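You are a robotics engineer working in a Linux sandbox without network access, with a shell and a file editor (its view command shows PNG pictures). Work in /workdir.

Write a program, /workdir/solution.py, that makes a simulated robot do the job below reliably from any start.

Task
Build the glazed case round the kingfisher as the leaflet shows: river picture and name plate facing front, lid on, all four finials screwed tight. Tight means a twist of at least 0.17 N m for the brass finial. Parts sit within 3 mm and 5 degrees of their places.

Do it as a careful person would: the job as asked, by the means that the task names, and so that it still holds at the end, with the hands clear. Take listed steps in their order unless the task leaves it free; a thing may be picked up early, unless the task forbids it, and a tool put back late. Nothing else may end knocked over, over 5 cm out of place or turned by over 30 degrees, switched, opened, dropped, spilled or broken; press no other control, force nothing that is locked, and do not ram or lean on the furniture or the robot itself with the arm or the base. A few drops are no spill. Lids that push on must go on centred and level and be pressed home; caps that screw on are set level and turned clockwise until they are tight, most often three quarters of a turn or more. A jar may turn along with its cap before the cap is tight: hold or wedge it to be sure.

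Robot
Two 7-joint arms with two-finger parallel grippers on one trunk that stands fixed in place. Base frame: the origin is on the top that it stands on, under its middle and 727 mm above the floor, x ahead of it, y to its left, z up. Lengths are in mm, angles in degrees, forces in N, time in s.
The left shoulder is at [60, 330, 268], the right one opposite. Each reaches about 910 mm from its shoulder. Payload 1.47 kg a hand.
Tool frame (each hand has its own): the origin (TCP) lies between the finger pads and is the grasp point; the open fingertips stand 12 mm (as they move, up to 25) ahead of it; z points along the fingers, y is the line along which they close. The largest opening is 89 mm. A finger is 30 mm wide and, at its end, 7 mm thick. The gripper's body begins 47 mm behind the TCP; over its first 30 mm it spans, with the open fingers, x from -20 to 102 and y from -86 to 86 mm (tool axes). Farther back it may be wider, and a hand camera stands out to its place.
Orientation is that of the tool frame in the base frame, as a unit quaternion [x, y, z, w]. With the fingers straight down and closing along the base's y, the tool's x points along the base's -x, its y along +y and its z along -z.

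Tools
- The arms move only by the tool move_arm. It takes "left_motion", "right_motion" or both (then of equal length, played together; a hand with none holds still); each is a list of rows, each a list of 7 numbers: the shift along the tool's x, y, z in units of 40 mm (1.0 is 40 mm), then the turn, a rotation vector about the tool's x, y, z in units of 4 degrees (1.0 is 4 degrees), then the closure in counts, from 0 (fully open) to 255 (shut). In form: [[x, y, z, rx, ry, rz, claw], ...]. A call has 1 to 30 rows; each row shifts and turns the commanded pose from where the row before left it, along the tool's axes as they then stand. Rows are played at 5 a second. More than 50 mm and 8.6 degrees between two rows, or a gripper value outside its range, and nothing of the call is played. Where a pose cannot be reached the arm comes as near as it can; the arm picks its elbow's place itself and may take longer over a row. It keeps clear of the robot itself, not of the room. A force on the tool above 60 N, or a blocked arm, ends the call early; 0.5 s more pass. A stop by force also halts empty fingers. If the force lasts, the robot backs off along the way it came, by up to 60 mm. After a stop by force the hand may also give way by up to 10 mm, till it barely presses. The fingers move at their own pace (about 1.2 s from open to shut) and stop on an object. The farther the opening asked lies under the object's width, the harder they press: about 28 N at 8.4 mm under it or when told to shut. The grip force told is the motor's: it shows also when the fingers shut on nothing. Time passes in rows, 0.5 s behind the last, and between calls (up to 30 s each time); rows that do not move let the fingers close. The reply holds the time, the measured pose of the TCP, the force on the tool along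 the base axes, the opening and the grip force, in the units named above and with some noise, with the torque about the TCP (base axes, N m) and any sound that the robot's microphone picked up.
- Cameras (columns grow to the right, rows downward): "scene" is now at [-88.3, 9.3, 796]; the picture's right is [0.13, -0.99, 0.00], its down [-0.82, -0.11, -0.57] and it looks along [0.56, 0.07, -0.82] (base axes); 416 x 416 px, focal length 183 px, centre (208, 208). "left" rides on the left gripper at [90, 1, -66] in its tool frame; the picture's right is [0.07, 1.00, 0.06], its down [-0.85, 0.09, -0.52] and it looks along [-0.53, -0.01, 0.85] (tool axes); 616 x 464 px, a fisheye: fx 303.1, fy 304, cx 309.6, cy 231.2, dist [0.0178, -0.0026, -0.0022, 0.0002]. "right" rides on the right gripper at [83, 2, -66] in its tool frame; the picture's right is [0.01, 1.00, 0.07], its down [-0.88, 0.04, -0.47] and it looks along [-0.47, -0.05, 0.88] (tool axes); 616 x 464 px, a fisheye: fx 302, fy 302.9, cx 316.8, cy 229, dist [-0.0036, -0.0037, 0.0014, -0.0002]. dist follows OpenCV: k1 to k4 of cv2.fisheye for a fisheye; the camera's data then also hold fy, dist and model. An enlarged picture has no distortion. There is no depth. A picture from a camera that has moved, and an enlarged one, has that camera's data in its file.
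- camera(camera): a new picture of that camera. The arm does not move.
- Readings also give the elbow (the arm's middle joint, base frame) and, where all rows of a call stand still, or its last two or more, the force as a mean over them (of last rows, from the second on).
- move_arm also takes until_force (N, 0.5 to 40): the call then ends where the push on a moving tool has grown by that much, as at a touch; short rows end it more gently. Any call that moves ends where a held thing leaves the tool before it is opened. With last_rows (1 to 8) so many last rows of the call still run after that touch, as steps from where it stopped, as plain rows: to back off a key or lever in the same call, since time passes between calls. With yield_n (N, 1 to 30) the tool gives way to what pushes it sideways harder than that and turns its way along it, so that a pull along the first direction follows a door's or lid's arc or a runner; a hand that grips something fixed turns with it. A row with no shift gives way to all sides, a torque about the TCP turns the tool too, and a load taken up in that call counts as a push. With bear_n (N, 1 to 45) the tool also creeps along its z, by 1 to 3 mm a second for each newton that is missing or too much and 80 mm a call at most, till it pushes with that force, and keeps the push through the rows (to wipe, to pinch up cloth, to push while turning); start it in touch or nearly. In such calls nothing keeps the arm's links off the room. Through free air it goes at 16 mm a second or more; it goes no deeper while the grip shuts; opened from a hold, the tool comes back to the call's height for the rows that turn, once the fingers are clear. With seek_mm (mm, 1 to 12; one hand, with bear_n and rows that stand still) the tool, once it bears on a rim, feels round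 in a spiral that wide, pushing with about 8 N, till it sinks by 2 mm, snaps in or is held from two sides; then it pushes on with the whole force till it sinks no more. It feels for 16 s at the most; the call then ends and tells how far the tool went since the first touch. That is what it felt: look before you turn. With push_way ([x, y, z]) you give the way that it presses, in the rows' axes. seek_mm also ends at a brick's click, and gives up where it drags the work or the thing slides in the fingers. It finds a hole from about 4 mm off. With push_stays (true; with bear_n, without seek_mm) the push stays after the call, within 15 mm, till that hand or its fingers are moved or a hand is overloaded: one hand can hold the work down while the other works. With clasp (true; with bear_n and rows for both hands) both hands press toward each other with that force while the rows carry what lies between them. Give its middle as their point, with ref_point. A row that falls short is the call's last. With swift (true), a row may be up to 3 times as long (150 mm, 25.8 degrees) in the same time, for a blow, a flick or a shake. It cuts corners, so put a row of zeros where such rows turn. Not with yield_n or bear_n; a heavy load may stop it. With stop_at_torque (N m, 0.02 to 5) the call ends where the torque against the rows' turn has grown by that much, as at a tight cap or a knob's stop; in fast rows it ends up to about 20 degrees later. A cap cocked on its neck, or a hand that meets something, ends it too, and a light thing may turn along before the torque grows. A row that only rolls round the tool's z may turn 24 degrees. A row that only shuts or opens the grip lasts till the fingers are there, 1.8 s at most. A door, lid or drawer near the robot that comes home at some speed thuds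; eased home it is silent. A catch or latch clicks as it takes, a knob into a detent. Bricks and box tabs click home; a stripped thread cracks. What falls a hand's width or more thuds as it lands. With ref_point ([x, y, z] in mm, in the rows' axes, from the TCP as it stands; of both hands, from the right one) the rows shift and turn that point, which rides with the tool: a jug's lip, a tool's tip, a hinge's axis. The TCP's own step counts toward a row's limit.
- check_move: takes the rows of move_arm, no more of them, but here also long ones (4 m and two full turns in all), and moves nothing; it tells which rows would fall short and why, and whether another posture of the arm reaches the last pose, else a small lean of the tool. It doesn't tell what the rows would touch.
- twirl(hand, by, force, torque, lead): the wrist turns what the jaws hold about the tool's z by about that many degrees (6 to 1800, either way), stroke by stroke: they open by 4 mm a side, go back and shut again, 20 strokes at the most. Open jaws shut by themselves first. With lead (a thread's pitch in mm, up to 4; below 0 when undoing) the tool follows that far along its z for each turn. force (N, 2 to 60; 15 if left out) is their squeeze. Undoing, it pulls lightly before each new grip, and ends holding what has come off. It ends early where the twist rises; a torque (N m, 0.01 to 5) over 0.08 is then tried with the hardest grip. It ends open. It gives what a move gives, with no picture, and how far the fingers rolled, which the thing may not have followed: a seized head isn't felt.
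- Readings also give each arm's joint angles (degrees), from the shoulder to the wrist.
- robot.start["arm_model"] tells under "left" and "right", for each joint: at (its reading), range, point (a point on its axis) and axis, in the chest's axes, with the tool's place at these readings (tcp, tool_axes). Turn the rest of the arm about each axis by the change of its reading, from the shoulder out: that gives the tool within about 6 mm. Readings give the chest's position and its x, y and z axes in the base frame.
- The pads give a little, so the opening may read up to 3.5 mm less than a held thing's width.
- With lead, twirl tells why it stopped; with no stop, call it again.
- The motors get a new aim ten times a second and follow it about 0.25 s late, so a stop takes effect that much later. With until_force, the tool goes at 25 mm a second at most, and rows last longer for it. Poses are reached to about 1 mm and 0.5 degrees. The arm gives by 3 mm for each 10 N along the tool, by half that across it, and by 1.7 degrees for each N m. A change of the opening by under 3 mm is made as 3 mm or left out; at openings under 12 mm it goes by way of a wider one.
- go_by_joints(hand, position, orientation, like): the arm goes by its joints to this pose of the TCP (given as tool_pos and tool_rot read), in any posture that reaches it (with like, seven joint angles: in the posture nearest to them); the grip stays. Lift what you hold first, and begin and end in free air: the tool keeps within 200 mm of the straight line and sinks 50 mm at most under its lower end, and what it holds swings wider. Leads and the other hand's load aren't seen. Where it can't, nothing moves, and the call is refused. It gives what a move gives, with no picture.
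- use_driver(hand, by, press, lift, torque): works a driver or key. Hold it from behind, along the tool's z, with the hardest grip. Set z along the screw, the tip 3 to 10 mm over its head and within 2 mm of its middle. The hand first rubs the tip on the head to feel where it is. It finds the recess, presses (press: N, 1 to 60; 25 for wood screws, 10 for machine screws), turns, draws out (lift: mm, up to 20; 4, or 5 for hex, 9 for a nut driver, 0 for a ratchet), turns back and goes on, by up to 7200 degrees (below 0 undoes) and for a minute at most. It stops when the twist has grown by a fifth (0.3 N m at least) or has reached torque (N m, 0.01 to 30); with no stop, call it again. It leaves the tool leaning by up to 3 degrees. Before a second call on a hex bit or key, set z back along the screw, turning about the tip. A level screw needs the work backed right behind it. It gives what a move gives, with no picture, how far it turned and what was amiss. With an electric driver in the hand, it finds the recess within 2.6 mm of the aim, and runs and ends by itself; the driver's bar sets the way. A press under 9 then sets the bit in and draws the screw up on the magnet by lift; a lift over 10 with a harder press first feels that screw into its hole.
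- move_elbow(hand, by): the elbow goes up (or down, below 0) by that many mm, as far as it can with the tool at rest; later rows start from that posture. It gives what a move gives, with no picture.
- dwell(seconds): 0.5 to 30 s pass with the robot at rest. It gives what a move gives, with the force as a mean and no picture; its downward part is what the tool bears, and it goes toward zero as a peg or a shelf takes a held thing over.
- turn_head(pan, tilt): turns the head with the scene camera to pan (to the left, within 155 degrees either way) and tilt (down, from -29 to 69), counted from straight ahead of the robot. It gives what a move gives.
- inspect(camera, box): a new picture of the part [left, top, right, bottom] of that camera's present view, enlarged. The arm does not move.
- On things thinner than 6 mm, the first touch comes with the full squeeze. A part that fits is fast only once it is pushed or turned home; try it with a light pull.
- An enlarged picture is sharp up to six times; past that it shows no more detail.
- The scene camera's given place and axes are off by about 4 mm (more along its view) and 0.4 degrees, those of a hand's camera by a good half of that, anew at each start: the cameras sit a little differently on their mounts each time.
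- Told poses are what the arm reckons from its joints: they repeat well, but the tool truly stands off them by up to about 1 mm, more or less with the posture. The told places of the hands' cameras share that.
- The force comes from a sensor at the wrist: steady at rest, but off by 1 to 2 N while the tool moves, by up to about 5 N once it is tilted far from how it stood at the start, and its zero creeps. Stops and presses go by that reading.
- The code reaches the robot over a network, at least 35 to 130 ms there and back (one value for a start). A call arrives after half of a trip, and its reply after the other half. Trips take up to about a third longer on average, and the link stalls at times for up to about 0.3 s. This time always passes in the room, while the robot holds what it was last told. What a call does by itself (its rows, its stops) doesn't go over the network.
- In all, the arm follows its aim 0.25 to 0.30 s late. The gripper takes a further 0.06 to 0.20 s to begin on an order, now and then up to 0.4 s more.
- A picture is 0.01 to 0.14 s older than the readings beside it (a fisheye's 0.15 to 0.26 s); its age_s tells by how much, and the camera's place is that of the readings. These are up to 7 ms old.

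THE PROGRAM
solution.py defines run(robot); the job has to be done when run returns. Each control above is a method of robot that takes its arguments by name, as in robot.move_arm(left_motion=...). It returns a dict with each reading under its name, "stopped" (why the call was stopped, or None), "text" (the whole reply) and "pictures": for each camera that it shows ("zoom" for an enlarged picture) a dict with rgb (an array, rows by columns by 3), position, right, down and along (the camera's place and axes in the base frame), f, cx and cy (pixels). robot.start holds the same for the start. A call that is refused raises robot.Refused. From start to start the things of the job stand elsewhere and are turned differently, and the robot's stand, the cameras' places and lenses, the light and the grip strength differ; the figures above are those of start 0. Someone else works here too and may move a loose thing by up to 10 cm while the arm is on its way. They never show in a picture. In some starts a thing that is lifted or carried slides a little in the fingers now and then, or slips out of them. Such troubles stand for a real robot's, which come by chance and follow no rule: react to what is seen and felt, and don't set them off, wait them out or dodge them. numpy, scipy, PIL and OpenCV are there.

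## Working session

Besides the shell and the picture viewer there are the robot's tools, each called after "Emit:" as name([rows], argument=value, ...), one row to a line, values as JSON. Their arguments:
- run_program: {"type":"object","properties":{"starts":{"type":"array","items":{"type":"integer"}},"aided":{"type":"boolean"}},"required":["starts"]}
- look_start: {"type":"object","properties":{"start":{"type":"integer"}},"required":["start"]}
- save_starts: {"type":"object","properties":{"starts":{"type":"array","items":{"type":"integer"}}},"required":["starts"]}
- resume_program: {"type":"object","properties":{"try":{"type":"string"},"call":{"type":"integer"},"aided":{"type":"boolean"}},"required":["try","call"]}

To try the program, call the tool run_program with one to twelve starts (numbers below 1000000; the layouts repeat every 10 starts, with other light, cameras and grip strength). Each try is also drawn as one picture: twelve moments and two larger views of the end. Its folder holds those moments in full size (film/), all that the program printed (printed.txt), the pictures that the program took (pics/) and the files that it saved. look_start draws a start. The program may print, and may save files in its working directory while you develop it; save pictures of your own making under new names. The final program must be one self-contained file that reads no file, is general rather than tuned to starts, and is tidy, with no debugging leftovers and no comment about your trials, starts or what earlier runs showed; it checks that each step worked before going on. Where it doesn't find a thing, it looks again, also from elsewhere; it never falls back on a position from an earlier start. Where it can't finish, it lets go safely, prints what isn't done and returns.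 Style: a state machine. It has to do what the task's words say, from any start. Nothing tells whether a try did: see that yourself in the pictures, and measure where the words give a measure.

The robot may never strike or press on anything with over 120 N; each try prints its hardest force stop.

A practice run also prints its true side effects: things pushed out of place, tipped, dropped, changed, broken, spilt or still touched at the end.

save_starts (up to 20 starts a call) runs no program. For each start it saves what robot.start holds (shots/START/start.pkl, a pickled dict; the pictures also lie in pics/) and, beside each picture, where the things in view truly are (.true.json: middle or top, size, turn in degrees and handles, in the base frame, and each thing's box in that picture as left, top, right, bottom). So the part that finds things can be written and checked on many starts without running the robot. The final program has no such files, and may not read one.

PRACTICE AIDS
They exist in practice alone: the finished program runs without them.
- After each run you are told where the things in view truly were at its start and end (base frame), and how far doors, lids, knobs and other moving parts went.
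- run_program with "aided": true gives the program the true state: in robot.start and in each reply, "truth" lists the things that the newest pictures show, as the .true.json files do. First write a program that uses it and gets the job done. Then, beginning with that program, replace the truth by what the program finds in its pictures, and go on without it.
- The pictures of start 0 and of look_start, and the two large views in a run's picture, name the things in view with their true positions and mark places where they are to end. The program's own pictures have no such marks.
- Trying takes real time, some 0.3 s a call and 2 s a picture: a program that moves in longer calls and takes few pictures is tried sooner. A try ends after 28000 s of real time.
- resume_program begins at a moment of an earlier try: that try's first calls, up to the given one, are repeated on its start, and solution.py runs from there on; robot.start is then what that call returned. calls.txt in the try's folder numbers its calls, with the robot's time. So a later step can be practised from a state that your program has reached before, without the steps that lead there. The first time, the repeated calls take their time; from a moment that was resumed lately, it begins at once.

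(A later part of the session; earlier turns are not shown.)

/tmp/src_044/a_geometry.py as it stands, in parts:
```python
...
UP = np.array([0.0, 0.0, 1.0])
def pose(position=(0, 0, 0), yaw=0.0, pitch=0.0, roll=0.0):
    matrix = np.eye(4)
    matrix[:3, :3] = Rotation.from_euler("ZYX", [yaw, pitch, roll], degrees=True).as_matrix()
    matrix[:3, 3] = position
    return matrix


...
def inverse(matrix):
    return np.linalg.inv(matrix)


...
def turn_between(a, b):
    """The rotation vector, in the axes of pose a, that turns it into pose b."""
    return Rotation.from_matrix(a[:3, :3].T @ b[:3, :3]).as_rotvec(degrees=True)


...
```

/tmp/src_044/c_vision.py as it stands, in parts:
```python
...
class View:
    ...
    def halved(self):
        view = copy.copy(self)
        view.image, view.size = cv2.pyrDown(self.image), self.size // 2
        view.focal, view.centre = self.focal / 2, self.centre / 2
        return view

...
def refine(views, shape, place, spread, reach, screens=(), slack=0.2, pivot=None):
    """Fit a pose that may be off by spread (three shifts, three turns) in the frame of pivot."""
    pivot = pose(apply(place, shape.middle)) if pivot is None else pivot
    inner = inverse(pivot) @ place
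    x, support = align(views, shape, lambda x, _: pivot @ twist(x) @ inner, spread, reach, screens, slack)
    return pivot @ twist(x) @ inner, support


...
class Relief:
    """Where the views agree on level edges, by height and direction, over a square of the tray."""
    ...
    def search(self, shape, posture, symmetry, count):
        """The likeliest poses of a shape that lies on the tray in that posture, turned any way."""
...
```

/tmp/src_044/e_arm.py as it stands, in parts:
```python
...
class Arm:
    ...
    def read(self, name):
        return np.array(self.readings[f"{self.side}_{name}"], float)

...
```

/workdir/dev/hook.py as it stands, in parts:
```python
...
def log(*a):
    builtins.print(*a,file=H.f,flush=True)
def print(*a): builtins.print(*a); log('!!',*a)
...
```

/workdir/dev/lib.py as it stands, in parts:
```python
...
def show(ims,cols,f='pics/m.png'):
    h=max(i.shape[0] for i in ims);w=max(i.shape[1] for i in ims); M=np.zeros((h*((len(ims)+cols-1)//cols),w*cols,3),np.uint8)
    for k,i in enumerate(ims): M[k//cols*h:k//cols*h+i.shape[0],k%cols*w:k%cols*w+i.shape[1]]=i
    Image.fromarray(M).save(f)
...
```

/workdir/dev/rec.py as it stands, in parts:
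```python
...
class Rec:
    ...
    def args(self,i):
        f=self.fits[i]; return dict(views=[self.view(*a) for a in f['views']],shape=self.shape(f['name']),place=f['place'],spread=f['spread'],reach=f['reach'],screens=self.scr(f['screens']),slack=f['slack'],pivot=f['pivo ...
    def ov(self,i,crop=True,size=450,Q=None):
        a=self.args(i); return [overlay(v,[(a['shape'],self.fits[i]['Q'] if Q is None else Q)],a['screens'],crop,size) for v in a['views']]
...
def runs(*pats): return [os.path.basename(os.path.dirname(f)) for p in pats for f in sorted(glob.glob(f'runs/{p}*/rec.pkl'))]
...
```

```bash
cd /workdir && cat src/b_kit.py
```

```text
# ---------------------------------------------------------------------------------- the kit
# Sizes are those of a kit of scale 1. The case's frame lies on the tray under the middle of the
# sand; its front, with the slot for the name plate, is toward -y.

RODS = [(85, 52), (85, -52), (-85, -52), (-85, 52)]
WOOD, SAND, PILLAR_TOP, LID_TOP, ROD_TIP = 37.4, 38.0, 168.4, 175.6, 185.6
ROUND = 10          # the step in which turns of a round part are tried
USUAL_SCALE = 0.95
FINGERTIP = 24.5    # ahead of the TCP
PITCH = 1.0         # of the rods' thread
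TIGHT = 0.21        # N m
LOW_DECK = 13.5     # the height of the holders, and of the lid as it is laid out
MAT = -7.0          # the height of the table round the tray
UPRIGHT = 10        # the most that a part leans that has not fallen


@dataclass(eq=False)
class Kind:
    """A sort of part. Its origin is the middle of the face that it is seated on."""
    name: str
    shape: Shape
    symmetry: int                   # the smallest turn about z that leaves it the same
    tints: dict                     # the colours of its body or its faces, as View.tints tells them
    rest: float = 0.0               # its origin's height over the tray, as laid out
    stand: Shape = None             # the holder that it is laid out on
    seats: list = ()                # its places, in the case's frame
    entry: float = 0.0              # how high over its seat it first meets the case
    thread: float = 0.0             # how much of that way is made by screwing
    grasps: list = ()               # pairs of a tool pose in its own frame and the width between the fingers
    wobble: tuple = (0.5, 4, 0.5)   # how far it may turn in the fingers, about the tool's axes
    swivel: float = 0.0             # how far the hand comes to lean on it, about its y, if it tips in the fingers
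    slack: float = 0.2              # how far the true thing may differ from its shape
    falls: list = ()                # the tilts, and turns about its own z, at which it lies after a fall
    waists: list = ()               # where it is held then: a frame, the width, and the turn from one way to the next
    second_grasps: list = ()        # more grasps for the hand that takes it over
    sheet: bool = False             # whether it is a thin rectangle, which may come to rest in any way
    reversible: bool = False        # whether it is the same upside down
    lettered: bool = False          # whether there is writing on its front
    peg: tuple = None               # the colour of its peg, if only that tells which way up it lies

    @property
    def flat(self):
        return self.shape.high[1] < 4

    def lean(self, grasp):
        """The most that the fingers lean in that grasp, whether or not the part tips between them."""
        return max(180 - tilt_of(pose(pitch=turn) @ grasp) for turn in (0, self.swivel))

    def turned(self, yaw, pitch):
        """A turn about its middle."""
        return pose(self.shape.middle, yaw, pitch) @ pose(-self.shape.middle)

    def postures(self, decks):
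        """Its poses over a point of the tray: as laid out, and as it may lie after a fall on decks of such heights."""
        yield pose(UP * self.rest)
        for deck, (tilt, spin) in itertools.product(decks, self.falls):
            lying = pose(roll=tilt) @ pose(yaw=spin) @ pose(-self.shape.middle)
            yield shifted(lying, UP * (deck - self.shape.bottom(lying)))


def plinth_shape(scale):
    rods = [lathe((3, 33), (3, ROD_TIP - 1.6), (2, ROD_TIP), at=rod, sides=16) for rod in RODS]
    holes = [lathe((3.4, 30), (3.4, SAND), at=(-42, -12)), lathe((4.4, 30), (4.4, SAND), at=(54, 22)),
             box(6.9, 6.9, 30, SAND, (12, 0)), box(28.9, 3.3, 30, WOOD, (0, -77.1))]
    holes += [box(11.9, 11.9, 33, WOOD, rod) for rod in RODS]
    return Shape([box(108, 80, 8, WOOD, (0, -8)), box(71, 45, WOOD - 0.1, SAND)] + rods, holes, scale=scale)


def part_kinds(scale):
    """The parts, in the leaflet's order."""

    def shape(*solids, **more):
        return Shape(solids, scale=scale, **more)

    def kind(name, form, symmetry, seats, rest, entry, **more):
        seats = [pose(np.array(seat[:3]) * scale, *seat[3:]) for seat in seats]
        return Kind(name, form, symmetry, seats=seats, rest=rest * scale, entry=entry * scale, **more)

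    def waists(width, turn, *heights, pitch=0):
        return [(pose(height * scale * UP, pitch=pitch), width * scale, turn) for height in heights]

    def grasps(width, height, most=24, spins=(0,), offsets=(0,)):
        """With the fingertips at that height of the part; fingers that lean, up to most, rock on their corners."""
        return [(fingers_down((x * scale, 0, height * scale + abs(lean) / 10), spin, lean)
                 @ pose((6 * np.sign(lean), 0, -FINGERTIP)), width * scale)
                for lean in sorted(range(-most, most + 1, 12), key=abs) for spin in spins for x in offsets]

    def pane(name, half, seats, **paint):
        form = shape(box(half, 1.5, 0, 128.8), cuts=[box(half - 1.8, 1.5, 0, 127)], clear=not paint)
        spins = (0, 180) if paint else (0,)
        return kind(name, form, 360 if paint else 180, seats, rest=5.2, entry=PILLAR_TOP - WOOD,
                    tints=paint or dict(top=(-0.18, -0.05)), sheet=True, reversible=not paint,
                    stand=shape(box(35, 14, 0, 23)), grasps=grasps(3, 99, 24, spins),
                    waists=waists(2 * half, 180, *range(4, 125, 12)),
                    second_grasps=grasps(3, 99, 24, spins, (-36, 36) if paint else ()))

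    pebble = shape(lathe((14, 0), (17.3, 3), (17.8, 8), (16.5, 14), (11, 19.5), (3, 21.8)),
                   lathe((1.7, -9), (3, -4), (3, 0), sides=12), cuts=[lathe((0.6, 21), (0.6, 21.8), sides=16)])
    reed = shape(lathe((7.1, 0), (7.4, 3), (7.4, 18.5), (6, 22)), lathe((2.2, -9), (4, -4), (4, 0), sides=12),
                 blurs=[lathe((5.5, 22), (5.5, 91), sides=8)])
    beak = np.r_[apply(pose((-29, 0.9, 96.6), pitch=80), lathe((4.4, 0), sides=12)), [(-56, 0.9, 93.1)]]
    peg = np.r_[box(5.4, 4, -11, 0), box(4, 5.4, -11, 0), box(3.5, 3.5, -14, 0)]
    bird = shape(lathe((13.3, 0), (10.5, 29.5)), peg, egg((-16.1, 0.9, 97.2), (15.2, 13.2, 13.6)), beak,
                 blurs=[np.r_[egg((0, 0, 57), (19, 16, 42), -22), egg((16, 0, 42), (12, 17, 30), -20)]])
    groove = [box(2.1, 2.1, 0, 131, (8.9, 0)), box(2.1, 3.5, 134.995, 135, (8.9, 0))]
    grooves = [apply(pose(yaw=90 * k), cut) for k in range(4) for cut in groove]
    pillar = shape(np.r_[box(11, 11, 1, 134), box(10, 10, 0, 135)], cuts=[lathe((3.8, 0), (3.8, 135))] + grooves)
    lid = shape(box(100, 67, 0, 6.7), lathe((11.9, 16.5), (11.9, 27.5), (9, 31), (0, 33)),
                cuts=[box(70, 41, 0, 6.7)] + [lathe((4, 0), (4, 6.7), at=rod) for rod in RODS])
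    finial = shape(lathe((7.1, 0), (7.1, 3.6)), lathe((12.4, 3.6), (12.4, 12.6), sides=36),
                   lathe((7.8, 12.6), (4.6, 16.1), sides=16), lathe((4.6, 16.1), (6.5, 19.6), (0, 30.6), sides=16),
                   cuts=[lathe((3.2, 0), (3.2, 3))])
    return [
        kind("name plate", shape(box(28.1, 2.5, 0, 29)), 360, [(0, -77.1, 29.2)], rest=5, entry=8.2,
             tints=dict(top=(0, 0), back=(0.1, -0.05)), lettered=True, stand=shape(box(36, 11, 0, 12)),
             grasps=grasps(5, 15, 12, (0, 180), (0, 12, -12)) + grasps(56.2, 13, 36, (90, -90)), wobble=(1, 4, 1.5),
             falls=[(tilt, 0) for tilt in (30, 60, 90)], waists=waists(56.2, 180, 14.5, 6, -2, 23, 31)),
        kind("pebble", pebble, ROUND, [(-42, -12, SAND)], rest=14, entry=9,
             tints=dict(body=(0, 0)), peg=(0.15, -0.28), slack=0.7, stand=shape(box(12, 12, 0, 14)),
             grasps=grasps(35.5, 2.5), wobble=(1.5, 2, 0.1),
             falls=[(36, 0), (140, 0), (180, 0)], waists=waists(35.5, ROUND, 9, 3) + waists(5.6, ROUND, -6.5)),
        kind("reed tuft", reed, ROUND, [(54, 22, SAND)], rest=14, entry=9,
             tints=dict(body=(-0.15, -0.5)), stand=shape(box(12, 12, 0, 14)), grasps=grasps(14.8, 22),
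             falls=[(90, 0)], waists=waists(14.8, ROUND, *range(-6, 80, 12)),
             second_grasps=grasps(14.8, 48, 12) + grasps(14.8, 72, 12)),
        kind("kingfisher", bird, 360, [(12, 0, SAND)], rest=17.6, entry=14,
             tints=dict(body=(-0.55, 0.2)), slack=0.4, stand=shape(box(20, 20, 0, 17.6)),
             grasps=grasps(32.3, 45, 12, (0, 180), (-1,)), wobble=(2.5, 4, 3), swivel=30,
             falls=[(88, spin) for spin in (-30, 0, 30, 150, 180, 210, 270)] + [(72, -45), (72, 225)],
             waists=waists(11.5, 90, -17) + waists(26.6, ROUND, -2) + waists(35.5, ROUND, 57, pitch=-25)),
        kind("pillar", pillar, 90, [(*rod, 33.4) for rod in RODS], rest=0, entry=ROD_TIP - 33.4,
             tints=dict(body=(0.23, -0.08)), reversible=True, stand=shape(box(2, 2, 0, 23)), grasps=grasps(22, 100),
             falls=[(0, 0), (90, 0)], waists=waists(22, 90, *range(7, 130, 20))),
        pane("backdrop", 77.3, [(0, 52, WOOD)], front=(-0.2, 0.17), back=(0.12, -0.2), top=(0.08, -0.13)),
        pane("wide pane", 77.3, [(0, -52, WOOD)]),
        pane("narrow pane", 44.3, [(85, 0, WOOD, 90), (-85, 0, WOOD, 90)]),
        kind("lid", lid, 180, [(0, 0, PILLAR_TOP)], rest=8.4, entry=ROD_TIP - PILLAR_TOP,
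             tints={}, stand=shape(*[box(5, 40, 0, 8, (x, 0)) for x in (-50, 50)]),
             grasps=grasps(23.8, 14, spins=range(0, 180, 15)), wobble=(1, 3, 2), falls=[(0, 0), (12, 0), (12, 90)]),
        kind("finial", finial, ROUND, [(*rod, LID_TOP) for rod in RODS], rest=0, entry=ROD_TIP - LID_TOP, thread=5.3,
             tints=dict(body=(0.18, -0.5)), slack=0.3, grasps=grasps(25.5, 2.7), wobble=(0.5, 1.5, 0.1),
             falls=[(0, 0), (124, 0)], waists=waists(25.5, ROUND, 8, 0, -3), second_grasps=grasps(13, 16, 0)),
    ]
```

```bash
cd /workdir && cat > /tmp/a.py <<'E'
exec(open('dev/rec.py').read())
R=Rec('045_start157')
show(R.ov(120,size=480,Q=R.fits[120]['place'])+R.ov(120,size=480),3)
E
python /tmp/a.py; cat dev/ins_stats.py dev/gauge_stats.py; sed -n 1,215p src/c_vision.py
```

```text
import glob,re,sys,collections
for f in [f for p in sys.argv[1:] for f in sorted(glob.glob(f'runs/{p}*/log.txt'))]:
    t=open(f).read(); out=[]
    for m in re.finditer(r'^INSERT (.*?) #\d+.*?\n((?:  .*\n)*)(!!)?',t,re.M):
        n=len(re.findall(r' 4 (?:stopped|$)',m[2],re.M))
        if n>1 or m[1]=='finial': out.append(m[1][:3]+str(n)+('!' if m[3] else ''))
    print(f.split('/')[1],*out)
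import glob,re,sys,collections,numpy as np
np.set_printoptions(precision=1,suppress=True,linewidth=200)
D=collections.defaultdict(list)
for f in [f for p in sys.argv[1:] for f in sorted(glob.glob(f'runs/{p}*/log.txt'))]:
    t=open(f).read()
    for m in re.finditer(r'^ALIGN (.*?) #\d+.*?\n((?:  .*\n)*)INSERT.*\n((?:  .*\n)*)',t,re.M):
        g=[[float(q),*map(float,a.split())] for q,a in re.findall(r'fit\d+ %s v.*? q (\S+) \[(.*?)\]'%m[1],m[2])]
        n=len(re.findall(r' 4 (?:stopped|$)',m[3],re.M)); h=re.search(r'height (\S+)',m[3])
        D[m[1]].append((g[-1][0],*np.sum(g,0)[1:],n,float(h[1]) if h else np.nan,int(f.split('/')[1][-3:])))
for k,v in D.items():
    v=np.array(v); print(k,len(v),'q',np.quantile(v[:,0],[0,.1,.5]).round(2).tolist(),*[a+str(np.quantile(v[:,i+1],[0,.1,.5,.9,1])) for i,a in enumerate('xyz')])
v=np.array(D['finial']); print('height',np.nanquantile(v[:,5],[0,.05,.25,.5,.75,.95,.99,1]))
np.set_printoptions(precision=2); print(v[(v[:,4]>1)|(np.abs(v[:,1])>1.6)|(v[:,3]>2)])
# ---------------------------------------------------------------------------------- pictures

WHITE = np.float32(2 ** 15)     # in a view's image


class View:
    """An enlarged picture, with its camera's pose and the (shape, pose) of what stands in its way."""

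    def __init__(self, picture, camera, screens=(), grey=(0, 0), source="scene"):
        self.camera, self.screens, self.grey, self.source = camera, list(screens), grey, source
        self.focal = picture["f"]
        self.centre = np.array([picture["cx"], picture["cy"]]) - 0.5
        levels = cv2.GaussianBlur((np.asarray(picture["rgb"], np.float32) / 255) ** 0.7, (0, 0), 0.9)
        self.image, self.size = np.uint16(WHITE * levels), np.array(levels.shape[1::-1])
        self.grain = max(3 * np.median(length(cv2.Sobel(levels, -1, 1, 0, scale=1 / 8)[::4, ::4])), 0.004)

    @property
    def eye(self):
        return self.camera[:3, 3]

    def move(self, motion):
        self.camera = motion @ self.camera
        self.screens = [(shape, motion @ place) for shape, place in self.screens]

    def halved(self):
        view = copy.copy(self)
        view.image, view.size = cv2.pyrDown(self.image), self.size // 2
        view.focal, view.centre = self.focal / 2, self.centre / 2
        return view

    def project(self, points):
        local = (points - self.eye) @ self.camera[:3, :3]
        return self.centre + self.focal * local[..., :2] / np.maximum(local[..., 2:], 1.0)

    def rays(self, pixels):
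        return unit(np.insert((pixels - self.centre) / self.focal, 2, 1, axis=-1)) @ self.camera[:3, :3].T

    @cached_property
    def lines(self):
        """Both ends of each long straight edge."""
        red, green, _ = np.moveaxis(self.halved().image / WHITE, 2, 0)
        detector = cv2.createLineSegmentDetector(quant=1.0)
        found = [detector.detect(np.uint8(255 * layer.clip(0, 1)))[0] for layer in (green, 0.5 + 3 * (green - red))]
        lines = 2 * np.vstack([np.reshape(() if ends is None else ends, (-1, 2, 2)) for ends in found])
        spans = length(lines[:, 1] - lines[:, 0])
        return lines[np.argsort(-spans)[:np.sum(spans > 0.05 * self.focal)]]

    @cached_property
    def ink(self):
        """The pixels near a long straight edge, with a bit for each of eight directions."""
        ink = np.zeros((8, *self.size[::-1]), np.uint8)
        for (a, b), nearest in itertools.product(self.lines, (np.floor, np.ceil)):
            cv2.line(ink[int(nearest(heading_of(b - a) / 22.5)) % 8], np.int32(a), np.int32(b), 1, 9)
        return np.packbits(ink, axis=0, bitorder="little")[0]

    @cached_property
    def angles(self):
        """Where two long straight edges meet: the normals of the planes through the eye and each of them."""
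        near, far = np.moveaxis(self.rays(np.r_[self.lines, self.lines[:, ::-1]]), 1, 0)
        normals = unit(np.cross(near, far))
        pairs = np.argwhere((length(near[:, None] - near) < 0.03) & (np.abs(normals @ normals.T) < 0.95))
        return normals[pairs][np.unique((normals[pairs] / 0.05).round(), axis=0, return_index=True)[1]]

    def covers(self, pixels):
        return ((pixels > 3) & (pixels < self.size - 4)).all(-1)

    def colours(self, points):
        """At those points: the logarithms of red and of blue over green, less those of grey."""
        columns, rows = np.clip(self.project(points).round(), 0, self.size - 1).astype(int).T
        levels = np.log(self.image[rows, columns] / WHITE + 0.01)
        return levels[:, ::2] - levels[:, 1:2] - self.grey

    def tints(self, points, screens=()):
        """The colours of those points that show."""
        return self.colours(points)[self.shows(points, screens)]

    def shows(self, points, screens=()):
        """Which points lie in the picture and behind neither a hand nor a (shape, pose) of screens."""
        shown = self.covers(self.project(points))
        for shape, place in self.screens + list(screens):
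            back = inverse(place)
            shown[shown] = ~shape.hides(apply(back, points[shown]), apply(back, self.eye), 0.6)
        return shown


def stitch(whole, tiles, factor=2.5):
    """A picture made finer by enlarged tiles of it, each brought to its brightness."""
    picture = dict(whole, **{key: whole[key] * factor for key in ("f", "cx", "cy")})
    coarse = cv2.resize(np.asarray(whole["rgb"], np.float32), None, fx=factor, fy=factor)
    total = np.dstack([coarse, np.ones_like(coarse[..., 0])]) / 100
    for tile in tiles:
        zoom = picture["f"] / tile["f"]
        warp = np.c_[zoom * np.eye(2), [picture[key] - 0.5 - zoom * (tile[key] - 0.5) for key in ("cx", "cy")]]
        fade = np.minimum.outer(*(np.clip(np.bartlett(n) * 12, 0, 1) for n in tile["rgb"].shape[:2]))[..., None]
        patch = cv2.warpAffine(np.float32(np.dstack([tile["rgb"] * fade, fade])), warp, coarse.shape[1::-1])
        patch[..., :3] *= (coarse * patch[..., 3:]).sum() / max(patch[..., :3].sum(), 1)
        total += patch
    return dict(picture, rgb=total[..., :3] / total[..., 3:])


def sample(image, pixels):
    return cv2.remap(image, pixels.astype(np.float32), None, cv2.INTER_LINEAR) / WHITE


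class Track:
    """The edges that a picture shows near the outline that a shape is expected to have in it."""

    PEAKS = 6

    def __init__(self, view, shape, place, reach, screens):
        self.view = view
        points, tangents = shape.outline(apply(inverse(place), view.eye))
        world = apply(place, points)
        pixels = view.project(world)
        along = view.project(apply(place, points + tangents)) - pixels
        zoom = view.focal / np.maximum((world - view.eye) @ view.camera[:3, 2], 1.0)
        keep = view.shows(world, screens) & (length(along) > 0.15 * zoom)
        self.points, self.pixels, self.zoom = points[keep], pixels[keep], zoom[keep]
        along = unit(along[keep])
        self.normals = along[:, ::-1] * (-1, 1)
        self.offsets = self.weights = np.zeros((0, self.PEAKS))
        if keep.any():
            self.scan(along, int(np.clip(reach * np.median(self.zoom), self.PEAKS, 90)))

    def scan(self, along, span):
        """Keep the strongest edges across the outline: their offsets in mm, and weights up to 1."""
        steps = np.arange(-span, span + 1)
        normals, along = self.normals[:, None], along[:, None]
        lines = self.pixels[:, None] + steps[:, None] * normals
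        taps = [lines + k * along for k in np.linspace(-1, 1, 5) * max(2, 1.2 * np.median(self.zoom))]
        image = self.view.image
        across, askew = (length(sum(sample(image, tap + way) - sample(image, tap - way) for tap in taps)) / 10
                         for way in (normals, along))
        before, here, after, askew = across[:, :-2], across[:, 1:-1], across[:, 2:], askew[:, 1:-1]
        peak = (here > before) & (here >= after)
        between = peak * (after - before) / np.maximum(4 * here - 2 * before - 2 * after, 1e-9)
        weights = peak * here ** 2 / (here ** 2 + 6 * askew ** 2 + 1e-12) * here / (here + self.view.grain)
        weights *= here > 0.5 * self.view.grain
        best = np.argsort(-weights, axis=1)[:, :self.PEAKS]
        self.weights = np.take_along_axis(weights, best, 1)
        self.offsets = np.take_along_axis(steps[1:-1] + between, best, 1) / self.zoom[:, None]

    def motion(self, place):
        """How far, in mm, each piece of the outline moves sideways when the shape goes to place."""
        return ((self.view.project(apply(place, self.points)) - self.pixels) * self.normals).sum(1) / self.zoom


def align(views, shape, model, spread, reach, screens=(), slack=0.2):
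    """Find the numbers x for which the shape, at model(x, view), lies on the edges of all views.

    spread tells how far each number may be from zero, slack how far the true thing may differ
    from its shape. Returns x and the support: the share of the outline that was found in the
    pictures, or NaN if hardly any of it is in view.
    """
    spread = np.asarray(spread, float)
    x, support = np.zeros(len(spread)), 0.0
    guesses = np.random.default_rng(0).uniform(-1, 1, (600, len(x)))
    for span in (reach, 1.0 + slack):
        tracks = [Track(view, shape, model(x * spread, view), span, screens) for view in views]
        offsets = np.vstack([track.offsets for track in tracks])
        weights = np.vstack([track.weights for track in tracks])
        if len(offsets) < 12:
            return x * spread, np.nan
        sharpest = np.hypot(slack, 0.6 / np.concatenate([track.zoom for track in tracks]))[:, None]
        jacobian = np.transpose([
            np.concatenate([track.motion(model((x + step) * spread, track.view)) for track in tracks]) / 0.01
            for step in 0.01 * np.eye(len(x))])

        def settle(step, blur):
            while True:
                width = np.hypot(blur, sharpest)
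                misses = offsets - (jacobian @ step)[:, None]
                pull = weights * np.exp(-0.5 * (misses / width) ** 2)
                if blur < 0.01:
                    return np.minimum(pull.max(1) / 0.6, 1).mean(), step
                pull /= (pull.sum(1, keepdims=True) + 0.2) * (2 * width) ** 2
                stiffness = jacobian.T * pull.sum(1) @ jacobian + np.eye(len(x))
                step = step + np.linalg.solve(stiffness, jacobian.T @ (pull * misses).sum(1) - x - step)
                blur *= 0.75

        results = [settle(np.zeros(len(x)), blur) for blur in (span / 2, 0.3)]
        if span > 2:
            few = slice(None, None, 1 + len(offsets) // 250)
            misses = offsets[few] - (guesses @ jacobian[few].T)[..., None]
            scores = (weights[few] / (1 + (5 * misses / span) ** 2)).max(2).sum(1)
            results += [settle(guesses[k], span / 5) for k in np.argsort(-scores)[:4]]
        support, step = max(results, key=lambda result: result[0] - 0.005 * length(x + result[1]) ** 2)
        x = x + step
    return x * spread, support


def refine(views, shape, place, spread, reach, screens=(), slack=0.2, pivot=None):
    """Fit a pose that may be off by spread (three shifts, three turns) in the frame of pivot."""
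    pivot = pose(apply(place, shape.middle)) if pivot is None else pivot
    inner = inverse(pivot) @ place
    x, support = align(views, shape, lambda x, _: pivot @ twist(x) @ inner, spread, reach, screens, slack)
    return pivot @ twist(x) @ inner, support


def calibrate(views, shape, rough):
    """From views of one camera round a shape: the camera's correction, the shape's pose and relative size."""
    spread = np.array([2, 2, 4, 0.3, 0.3, 0.3, 10, 10, 10, 0.15, 0.15, 3, 0.03])
    fits = [(view, *refine([view], shape, rough, (7, 7, 12, 0.5, 0.5, 2), 10)) for view in views]
    fits = [(view, inverse(view.camera) @ place @ pose(shape.middle)) for view, place, support in fits if support > 0.6]
    if len(fits) < 4:
        return None

    def misses(x):
        rows, x = [x], x * spread
        middle = rough @ twist(x[6:12]) @ pose(shape.middle * (1 + x[12]))
        for view, seen in fits:
            expected = inverse(view.camera @ twist(x[:6])) @ middle
            rows += [(expected[:3, 3] - seen[:3, 3] * (1 + x[12])) / 0.4, turn_between(seen, expected) / 0.08]
        return np.concatenate(rows)
```

View /workdir/pics/m.png

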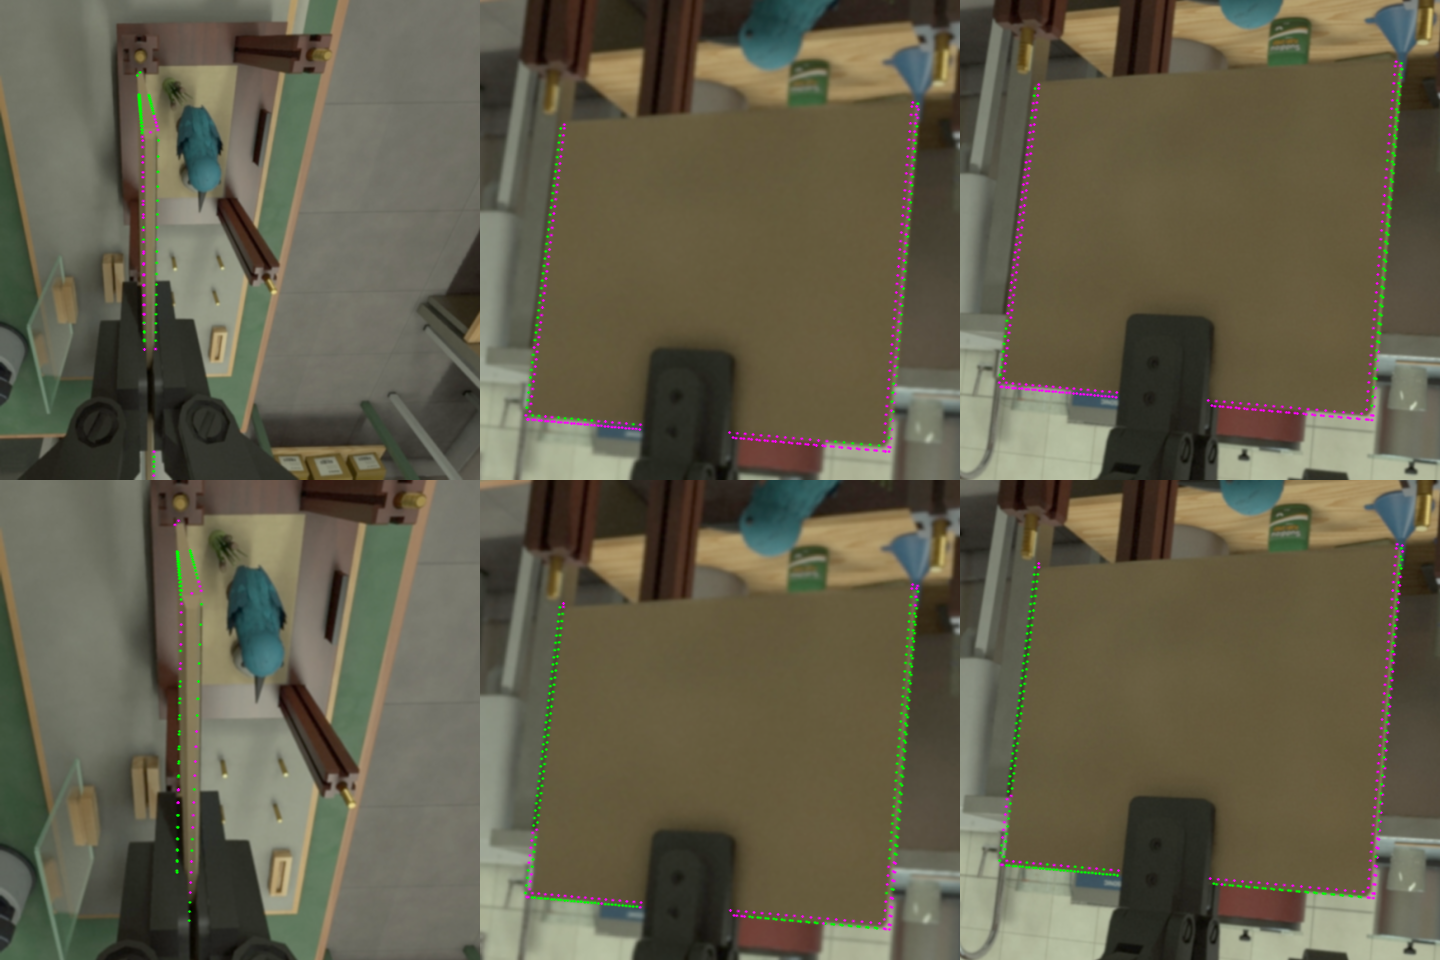

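```bash
cd /workdir && cat > dev/plane_stats.py <<'E'
exec(open('dev/rec.py').read())
rows=collections.defaultdict(list)
for name in runs(*sys.argv[1:]):
    try: R=Rec(name)
    except Exception as e: continue
    t=open(R.dir+'/log.txt').read()
    N={int(m[2]):(len(re.findall(r' 4 (?:stopped|$)',m[3],re.M)),bool(m[4])) for m in re.finditer(r'^INSERT (.*?) #(\d+).*?\n((?:  .*\n)*)(!!)?',t,re.M)}
    for S in R.snaps:
        if S['state']=='insert' and S['plan'] and S['call'] in N:
            side,i,grasp,width,home,seat=S['plan']; k=S['parts'][i][0]
            if R.K[k].flat and width<8:
                G=grasp@pose(15*UP)   # pads in part frame
                s=np.sign(G[1,1])
                rows[k].append((-s*G[1,3],np.degrees(G[1,2])*s,-np.degrees(G[1,0])*s,N[S['call']][0],N[S['call']][1],side=='left',int(name.split('start')[1])))
np.set_printoptions(precision=2,suppress=True)
for k,v in rows.items():
    v=np.array(v,float); one=v[v[:,3]==1]
    print(k,len(v),'first try',len(one))
    for j,a in enumerate(('y','roll','yaw')): print('  ',a,np.quantile(one[:,j],[0,.05,.25,.5,.75,.95,1]))
    print(v[v[:,3]>1])
E
python dev/plane_stats.py 028 029 038 039 043 045
```

```text
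backdrop 50 first try 43
   y [-0.81 -0.74 -0.35 -0.23  0.11  0.31  0.34]
   roll [-0.45 -0.18  0.15  0.36  0.55  0.84  0.92]
   yaw [-0.3  -0.05  0.16  0.31  0.38  0.92  1.38]
[[ -0.24   0.36   0.77   2.     0.     0.   120.  ]
 [ -2.1    0.18   1.77  13.     1.     0.   157.  ]
 [ -2.65   0.09   1.85  13.     1.     0.   157.  ]
 [ -2.33   0.08   1.81  13.     1.     0.   157.  ]
 [ -2.6   -0.     1.78  13.     1.     0.   157.  ]
 [ -2.29   1.03   1.86  13.     1.     0.   157.  ]
 [ -2.49  -0.05   1.78  11.     0.     0.   157.  ]]
wide pane 45 first try 45
   y [-0.95 -0.81 -0.34 -0.18  0.08  0.46  0.87]
   roll [-0.84 -0.44 -0.18 -0.03  0.07  0.36  0.72]
   yaw [-0.66 -0.4  -0.14  0.05  0.25  0.49  0.64]
[]
narrow pane 89 first try 88
   y [-1.34 -0.66 -0.19  0.16  0.43  0.81  1.33]
   roll [-0.36 -0.21 -0.09 -0.01  0.09  0.21  0.3 ]
   yaw [-1.45 -0.79 -0.46 -0.16  0.05  0.49  1.24]
[[  1.24  -0.48  -1.3    2.     0.     0.   146.  ]]
name plate 13 first try 13
   y [-0.75 -0.41 -0.14  0.24  0.9   1.13  1.14]
   roll [-2.1  -1.84 -1.44 -1.35  1.39  1.69  1.9 ]
   yaw [-1.24 -1.08 -0.89 -0.67 -0.11  0.21  0.29]
[]
```

```bash
cd /workdir && python dev/gauge_stats.py 028 029 038 039 043 045 | head -10; grep -n -A8 -E "^def (frame_of|turn_between|twist)" src/a_geometry.py; sed -n 220,275p src/c_vision.py; cat > /tmp/a.py <<'E'
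exec(open('dev/rec.py').read())
R=Rec('045_start155')
a=R.args(86); views=a['views']; case=a['place']
t=time.time()
for g in Relief(views, case, 240, 2).search(R.plinth, pose(), 360, 8): print((inverse(case)@g)[:3,3],turn_between(case,g))
print(time.time()-t); t=time.time()
hv=[v.halved() for v in views]
fits=[refine(hv,R.plinth,case@pose((x,y,0)),(20,20,.3,.05,.05,8),25,slack=1.0) for x in range(-80,81,40) for y in range(-80,81,40)]
for P,q in sorted(fits,key=lambda f:-np.nan_to_num(f[1]))[:5]: print(round(q,2),(inverse(case)@P)[:3,3],turn_between(case,P))
print(time.time()-t)
E
python /tmp/a.py
```

```text
name plate 49 q [0.75, 0.8, 0.85] x[-2.7 -0.9  0.7  1.9  5.4] y[-1.3 -1.  -0.3  0.5  1.3] z[-2.2 -1.6 -0.5  0.8  3.4]
pebble 49 q [0.68, 0.73, 0.82] x[-4.8 -1.7 -0.3  0.8  2.1] y[-1.  -0.5  0.   0.8  1.9] z[-1.9 -0.9 -0.2  1.1  3.7]
reed tuft 49 q [0.67, 0.75, 0.82] x[-2.1 -0.7  0.4  1.5  2.3] y[-0.5 -0.2  0.2  0.6  1. ] z[-1.5 -0.8  0.   1.1  2.2]
kingfisher 47 q [0.61, 0.65, 0.68] x[-1.2 -0.6  0.1  0.5  2. ] y[-0.6 -0.2  0.5  1.   1.4] z[-2.  -0.9  0.   0.7  1.2]
pillar 192 q [0.68, 0.8, 0.85] x[-1.8 -0.7  0.2  1.   1.6] y[-1.1 -0.5  0.1  0.6  1.3] z[-1.5 -0.9 -0.2  0.6 17.2]
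backdrop 51 q [0.53, 0.56, 0.6] x[-1.7 -0.6  0.   1.3  5.3] y[-2.  -0.8 -0.2  0.3  0.6] z[-2.4 -1.9 -0.5  1.2 10.2]
wide pane 46 q [0.61, 0.68, 0.72] x[-3.7 -2.8 -0.7  1.6  4.1] y[-1.2 -0.6 -0.2  0.3  1.2] z[-0.9 -0.2  0.7  1.8  7.4]
narrow pane 91 q [0.5, 0.65, 0.75] x[-4.2 -3.1 -1.7  1.   3.1] y[-1.3 -0.5  0.2  0.8  1.3] z[-2.2 -0.4  0.9  2.3 16.8]
lid 43 q [0.66, 0.75, 0.78] x[-0.9 -0.7  0.1  0.9  2.9] y[-0.8 -0.5  0.   0.4  1.3] z[-1.  -0.4  0.3  1.2  6.5]
finial 173 q [0.46, 0.53, 0.58] x[-4.5 -1.4 -0.6  0.4  1.3] y[-2.1 -0.5  0.1  0.6  1. ] z[-1.5 -0.6  0.4  1.3  4.6]
33:def twist(step):
34-    """The pose of a shift (first three numbers) and a rotation vector (last three)."""
35-    matrix = np.eye(4)
36-    matrix[:3, :3] = cv2.Rodrigues(np.radians(np.asarray(step[3:6], float)))[0]
37-    matrix[:3, 3] = step[:3]
38-    return matrix
39-
40-
41:def frame_of(position, y, z):
42-    matrix = pose(position)
43-    matrix[:3, :3] = np.c_[np.cross(y, z), y, z]
44-    return matrix
45-
46-
47-def fingers_down(position, heading, lean=0.0):
48-    """A tool pose with the camera's side toward heading; the fingers lean that way by lean."""
49-    return pose(position, heading, -lean, 180)
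--
86:def turn_between(a, b):
87-    """The rotation vector, in the axes of pose a, that turns it into pose b."""
88-    return Rotation.from_matrix(a[:3, :3].T @ b[:3, :3]).as_rotvec(degrees=True)
89-
90-
91-def tilt_of(matrix):
92-    return np.degrees(np.arccos(np.clip(matrix[2, 2], -1, 1)))
93-
94-
class Relief:
    """Where the views agree on level edges, by height and direction, over a square of the tray."""

    def __init__(self, views, middle, half, cell=1.25):
        self.views, self.middle, self.cell, self.layers = views, middle, cell, {}
        self.coarse = [view.halved() if view.focal * cell > 2.5 * length(view.eye - middle[:3, 3]) else view
                       for view in views]
        steps = np.arange(-half, half, cell)
        self.grid = apply(middle, np.dstack(np.meshgrid(steps, steps, [0])))

    def layer(self, height):
        """The strength of edges across each of eight directions, in percent."""
        if height not in self.layers:
            angles = np.arange(8, dtype=np.float32) * np.pi / 8
            mix = np.array([np.cos(angles) ** 2, np.sin(2 * angles), np.sin(angles) ** 2])
            total, seen = 0, 0
            for view in self.coarse:
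                pixels = view.project(self.grid + UP * height)
                dx, dy = (cv2.Sobel(sample(view.image, pixels), -1, *order, scale=1 / 8) for order in ((1, 0), (0, 1)))
                across = np.abs(np.dstack([(dx * dx).sum(2), (dx * dy).sum(2), (dy * dy).sum(2)]) @ mix) + 1e-9
                strength = across / (across + 5 * np.roll(across, 4, 2)) / (1 + view.grain / np.sqrt(across))
                covered = cv2.erode(view.covers(pixels).astype(np.float32), None)[..., None]
                total, seen = total + covered * cv2.dilate(strength, None), seen + covered
            percent = 100 * total / np.maximum(seen, 0.75 * len(self.views))
            self.layers[height] = np.ascontiguousarray(np.moveaxis(percent, 2, 0), np.uint8)
        return self.layers[height]

    @cached_property
    def corners(self):
        """Frames in the right angles that two views agree on, with x and z along the edges."""
        frames = []
        for a, b in itertools.combinations(self.views, 2):
            rays = [unit(np.cross(view.angles[:, 0], view.angles[:, 1])) for view in (a, b)]
            across = unit(np.cross(rays[0][:, None], rays[1]))
            i, k = np.nonzero(np.abs(across @ (b.eye - a.eye)) < 2.5)
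            planes = np.cross(across[i, k], rays[1][k])
            sights = rays[0][i] * (planes @ (b.eye - a.eye) / (planes * rays[0][i]).sum(1))[:, None]
            edges = unit(np.cross(a.angles[i], b.angles[k]))
            edges *= np.sign((np.cross(sights[:, None], edges) * a.angles[i]).sum(2, keepdims=True))
            frames += [frame_of(point, unit(np.cross(z, x)), z) for point, (x, z) in zip(a.eye + sights, edges)
                       if abs(x @ z) < 0.1 and -15 < point[2] - self.middle[2, 3] < 300]
        return np.reshape(frames, (-1, 4, 4))

    def sheets(self, shape):
        """Poses of a pane that has a corner in such an angle and most of its rim on edges, the likeliest first."""
        places = self.corners @ pose((shape.high[0], 0, 0))
        rim = rim_of(shape, 10) @ places[:, :3, :3].transpose(0, 2, 1) + places[:, None, :3, 3]
        hits = seen = 0
        for view in self.views:
            pixels = view.project(rim)
            ways = np.int32(np.round(heading_of((np.roll(pixels, -1, 1) - pixels).T) / 22.5)) % 8
            columns, rows = np.int32(pixels.clip(0, view.size - 1)).T
            covered = view.covers(pixels)
            hits, seen = hits + (view.ink[rows, columns] >> ways & 1).T * covered, seen + covered
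        scores, middles = (hits / np.maximum(seen, 2)).mean(1), rim.mean(1)
        while scores.max(initial=0) > 0.72:
[-76.  30.   0.] [ 0.    0.   -8.44]
[  6. -16.   0.] [  0.     0.   175.78]
[-50. -12.   0.] [ 0.    0.   -5.63]
[-78.   4.   0.] [  -0.     -0.   -177.19]
[-54.   8.   0.] [0. 0. 0.]
[-124.   10.    0.] [  0.     0.   178.59]
[42. 20.  0.] [ 0.    0.   -1.41]
[-122.   34.    0.] [ 0.    0.   -7.03]
0.4042222499847412
0.72 [42.88 21.47  0.2 ] [-0.01 -0.01 -1.17]
0.72 [42.9  21.47  0.21] [-0.01 -0.01 -1.17]
0.3 [43.04 61.88 -0.  ] [0.01 0.   0.08]
0.3 [ 9.84 21.98  0.07] [-0.   -0.   -0.53]
0.29 [ 34.26 -83.73  -0.09] [-0.01  0.   -7.81]
2.9062020778656006
```

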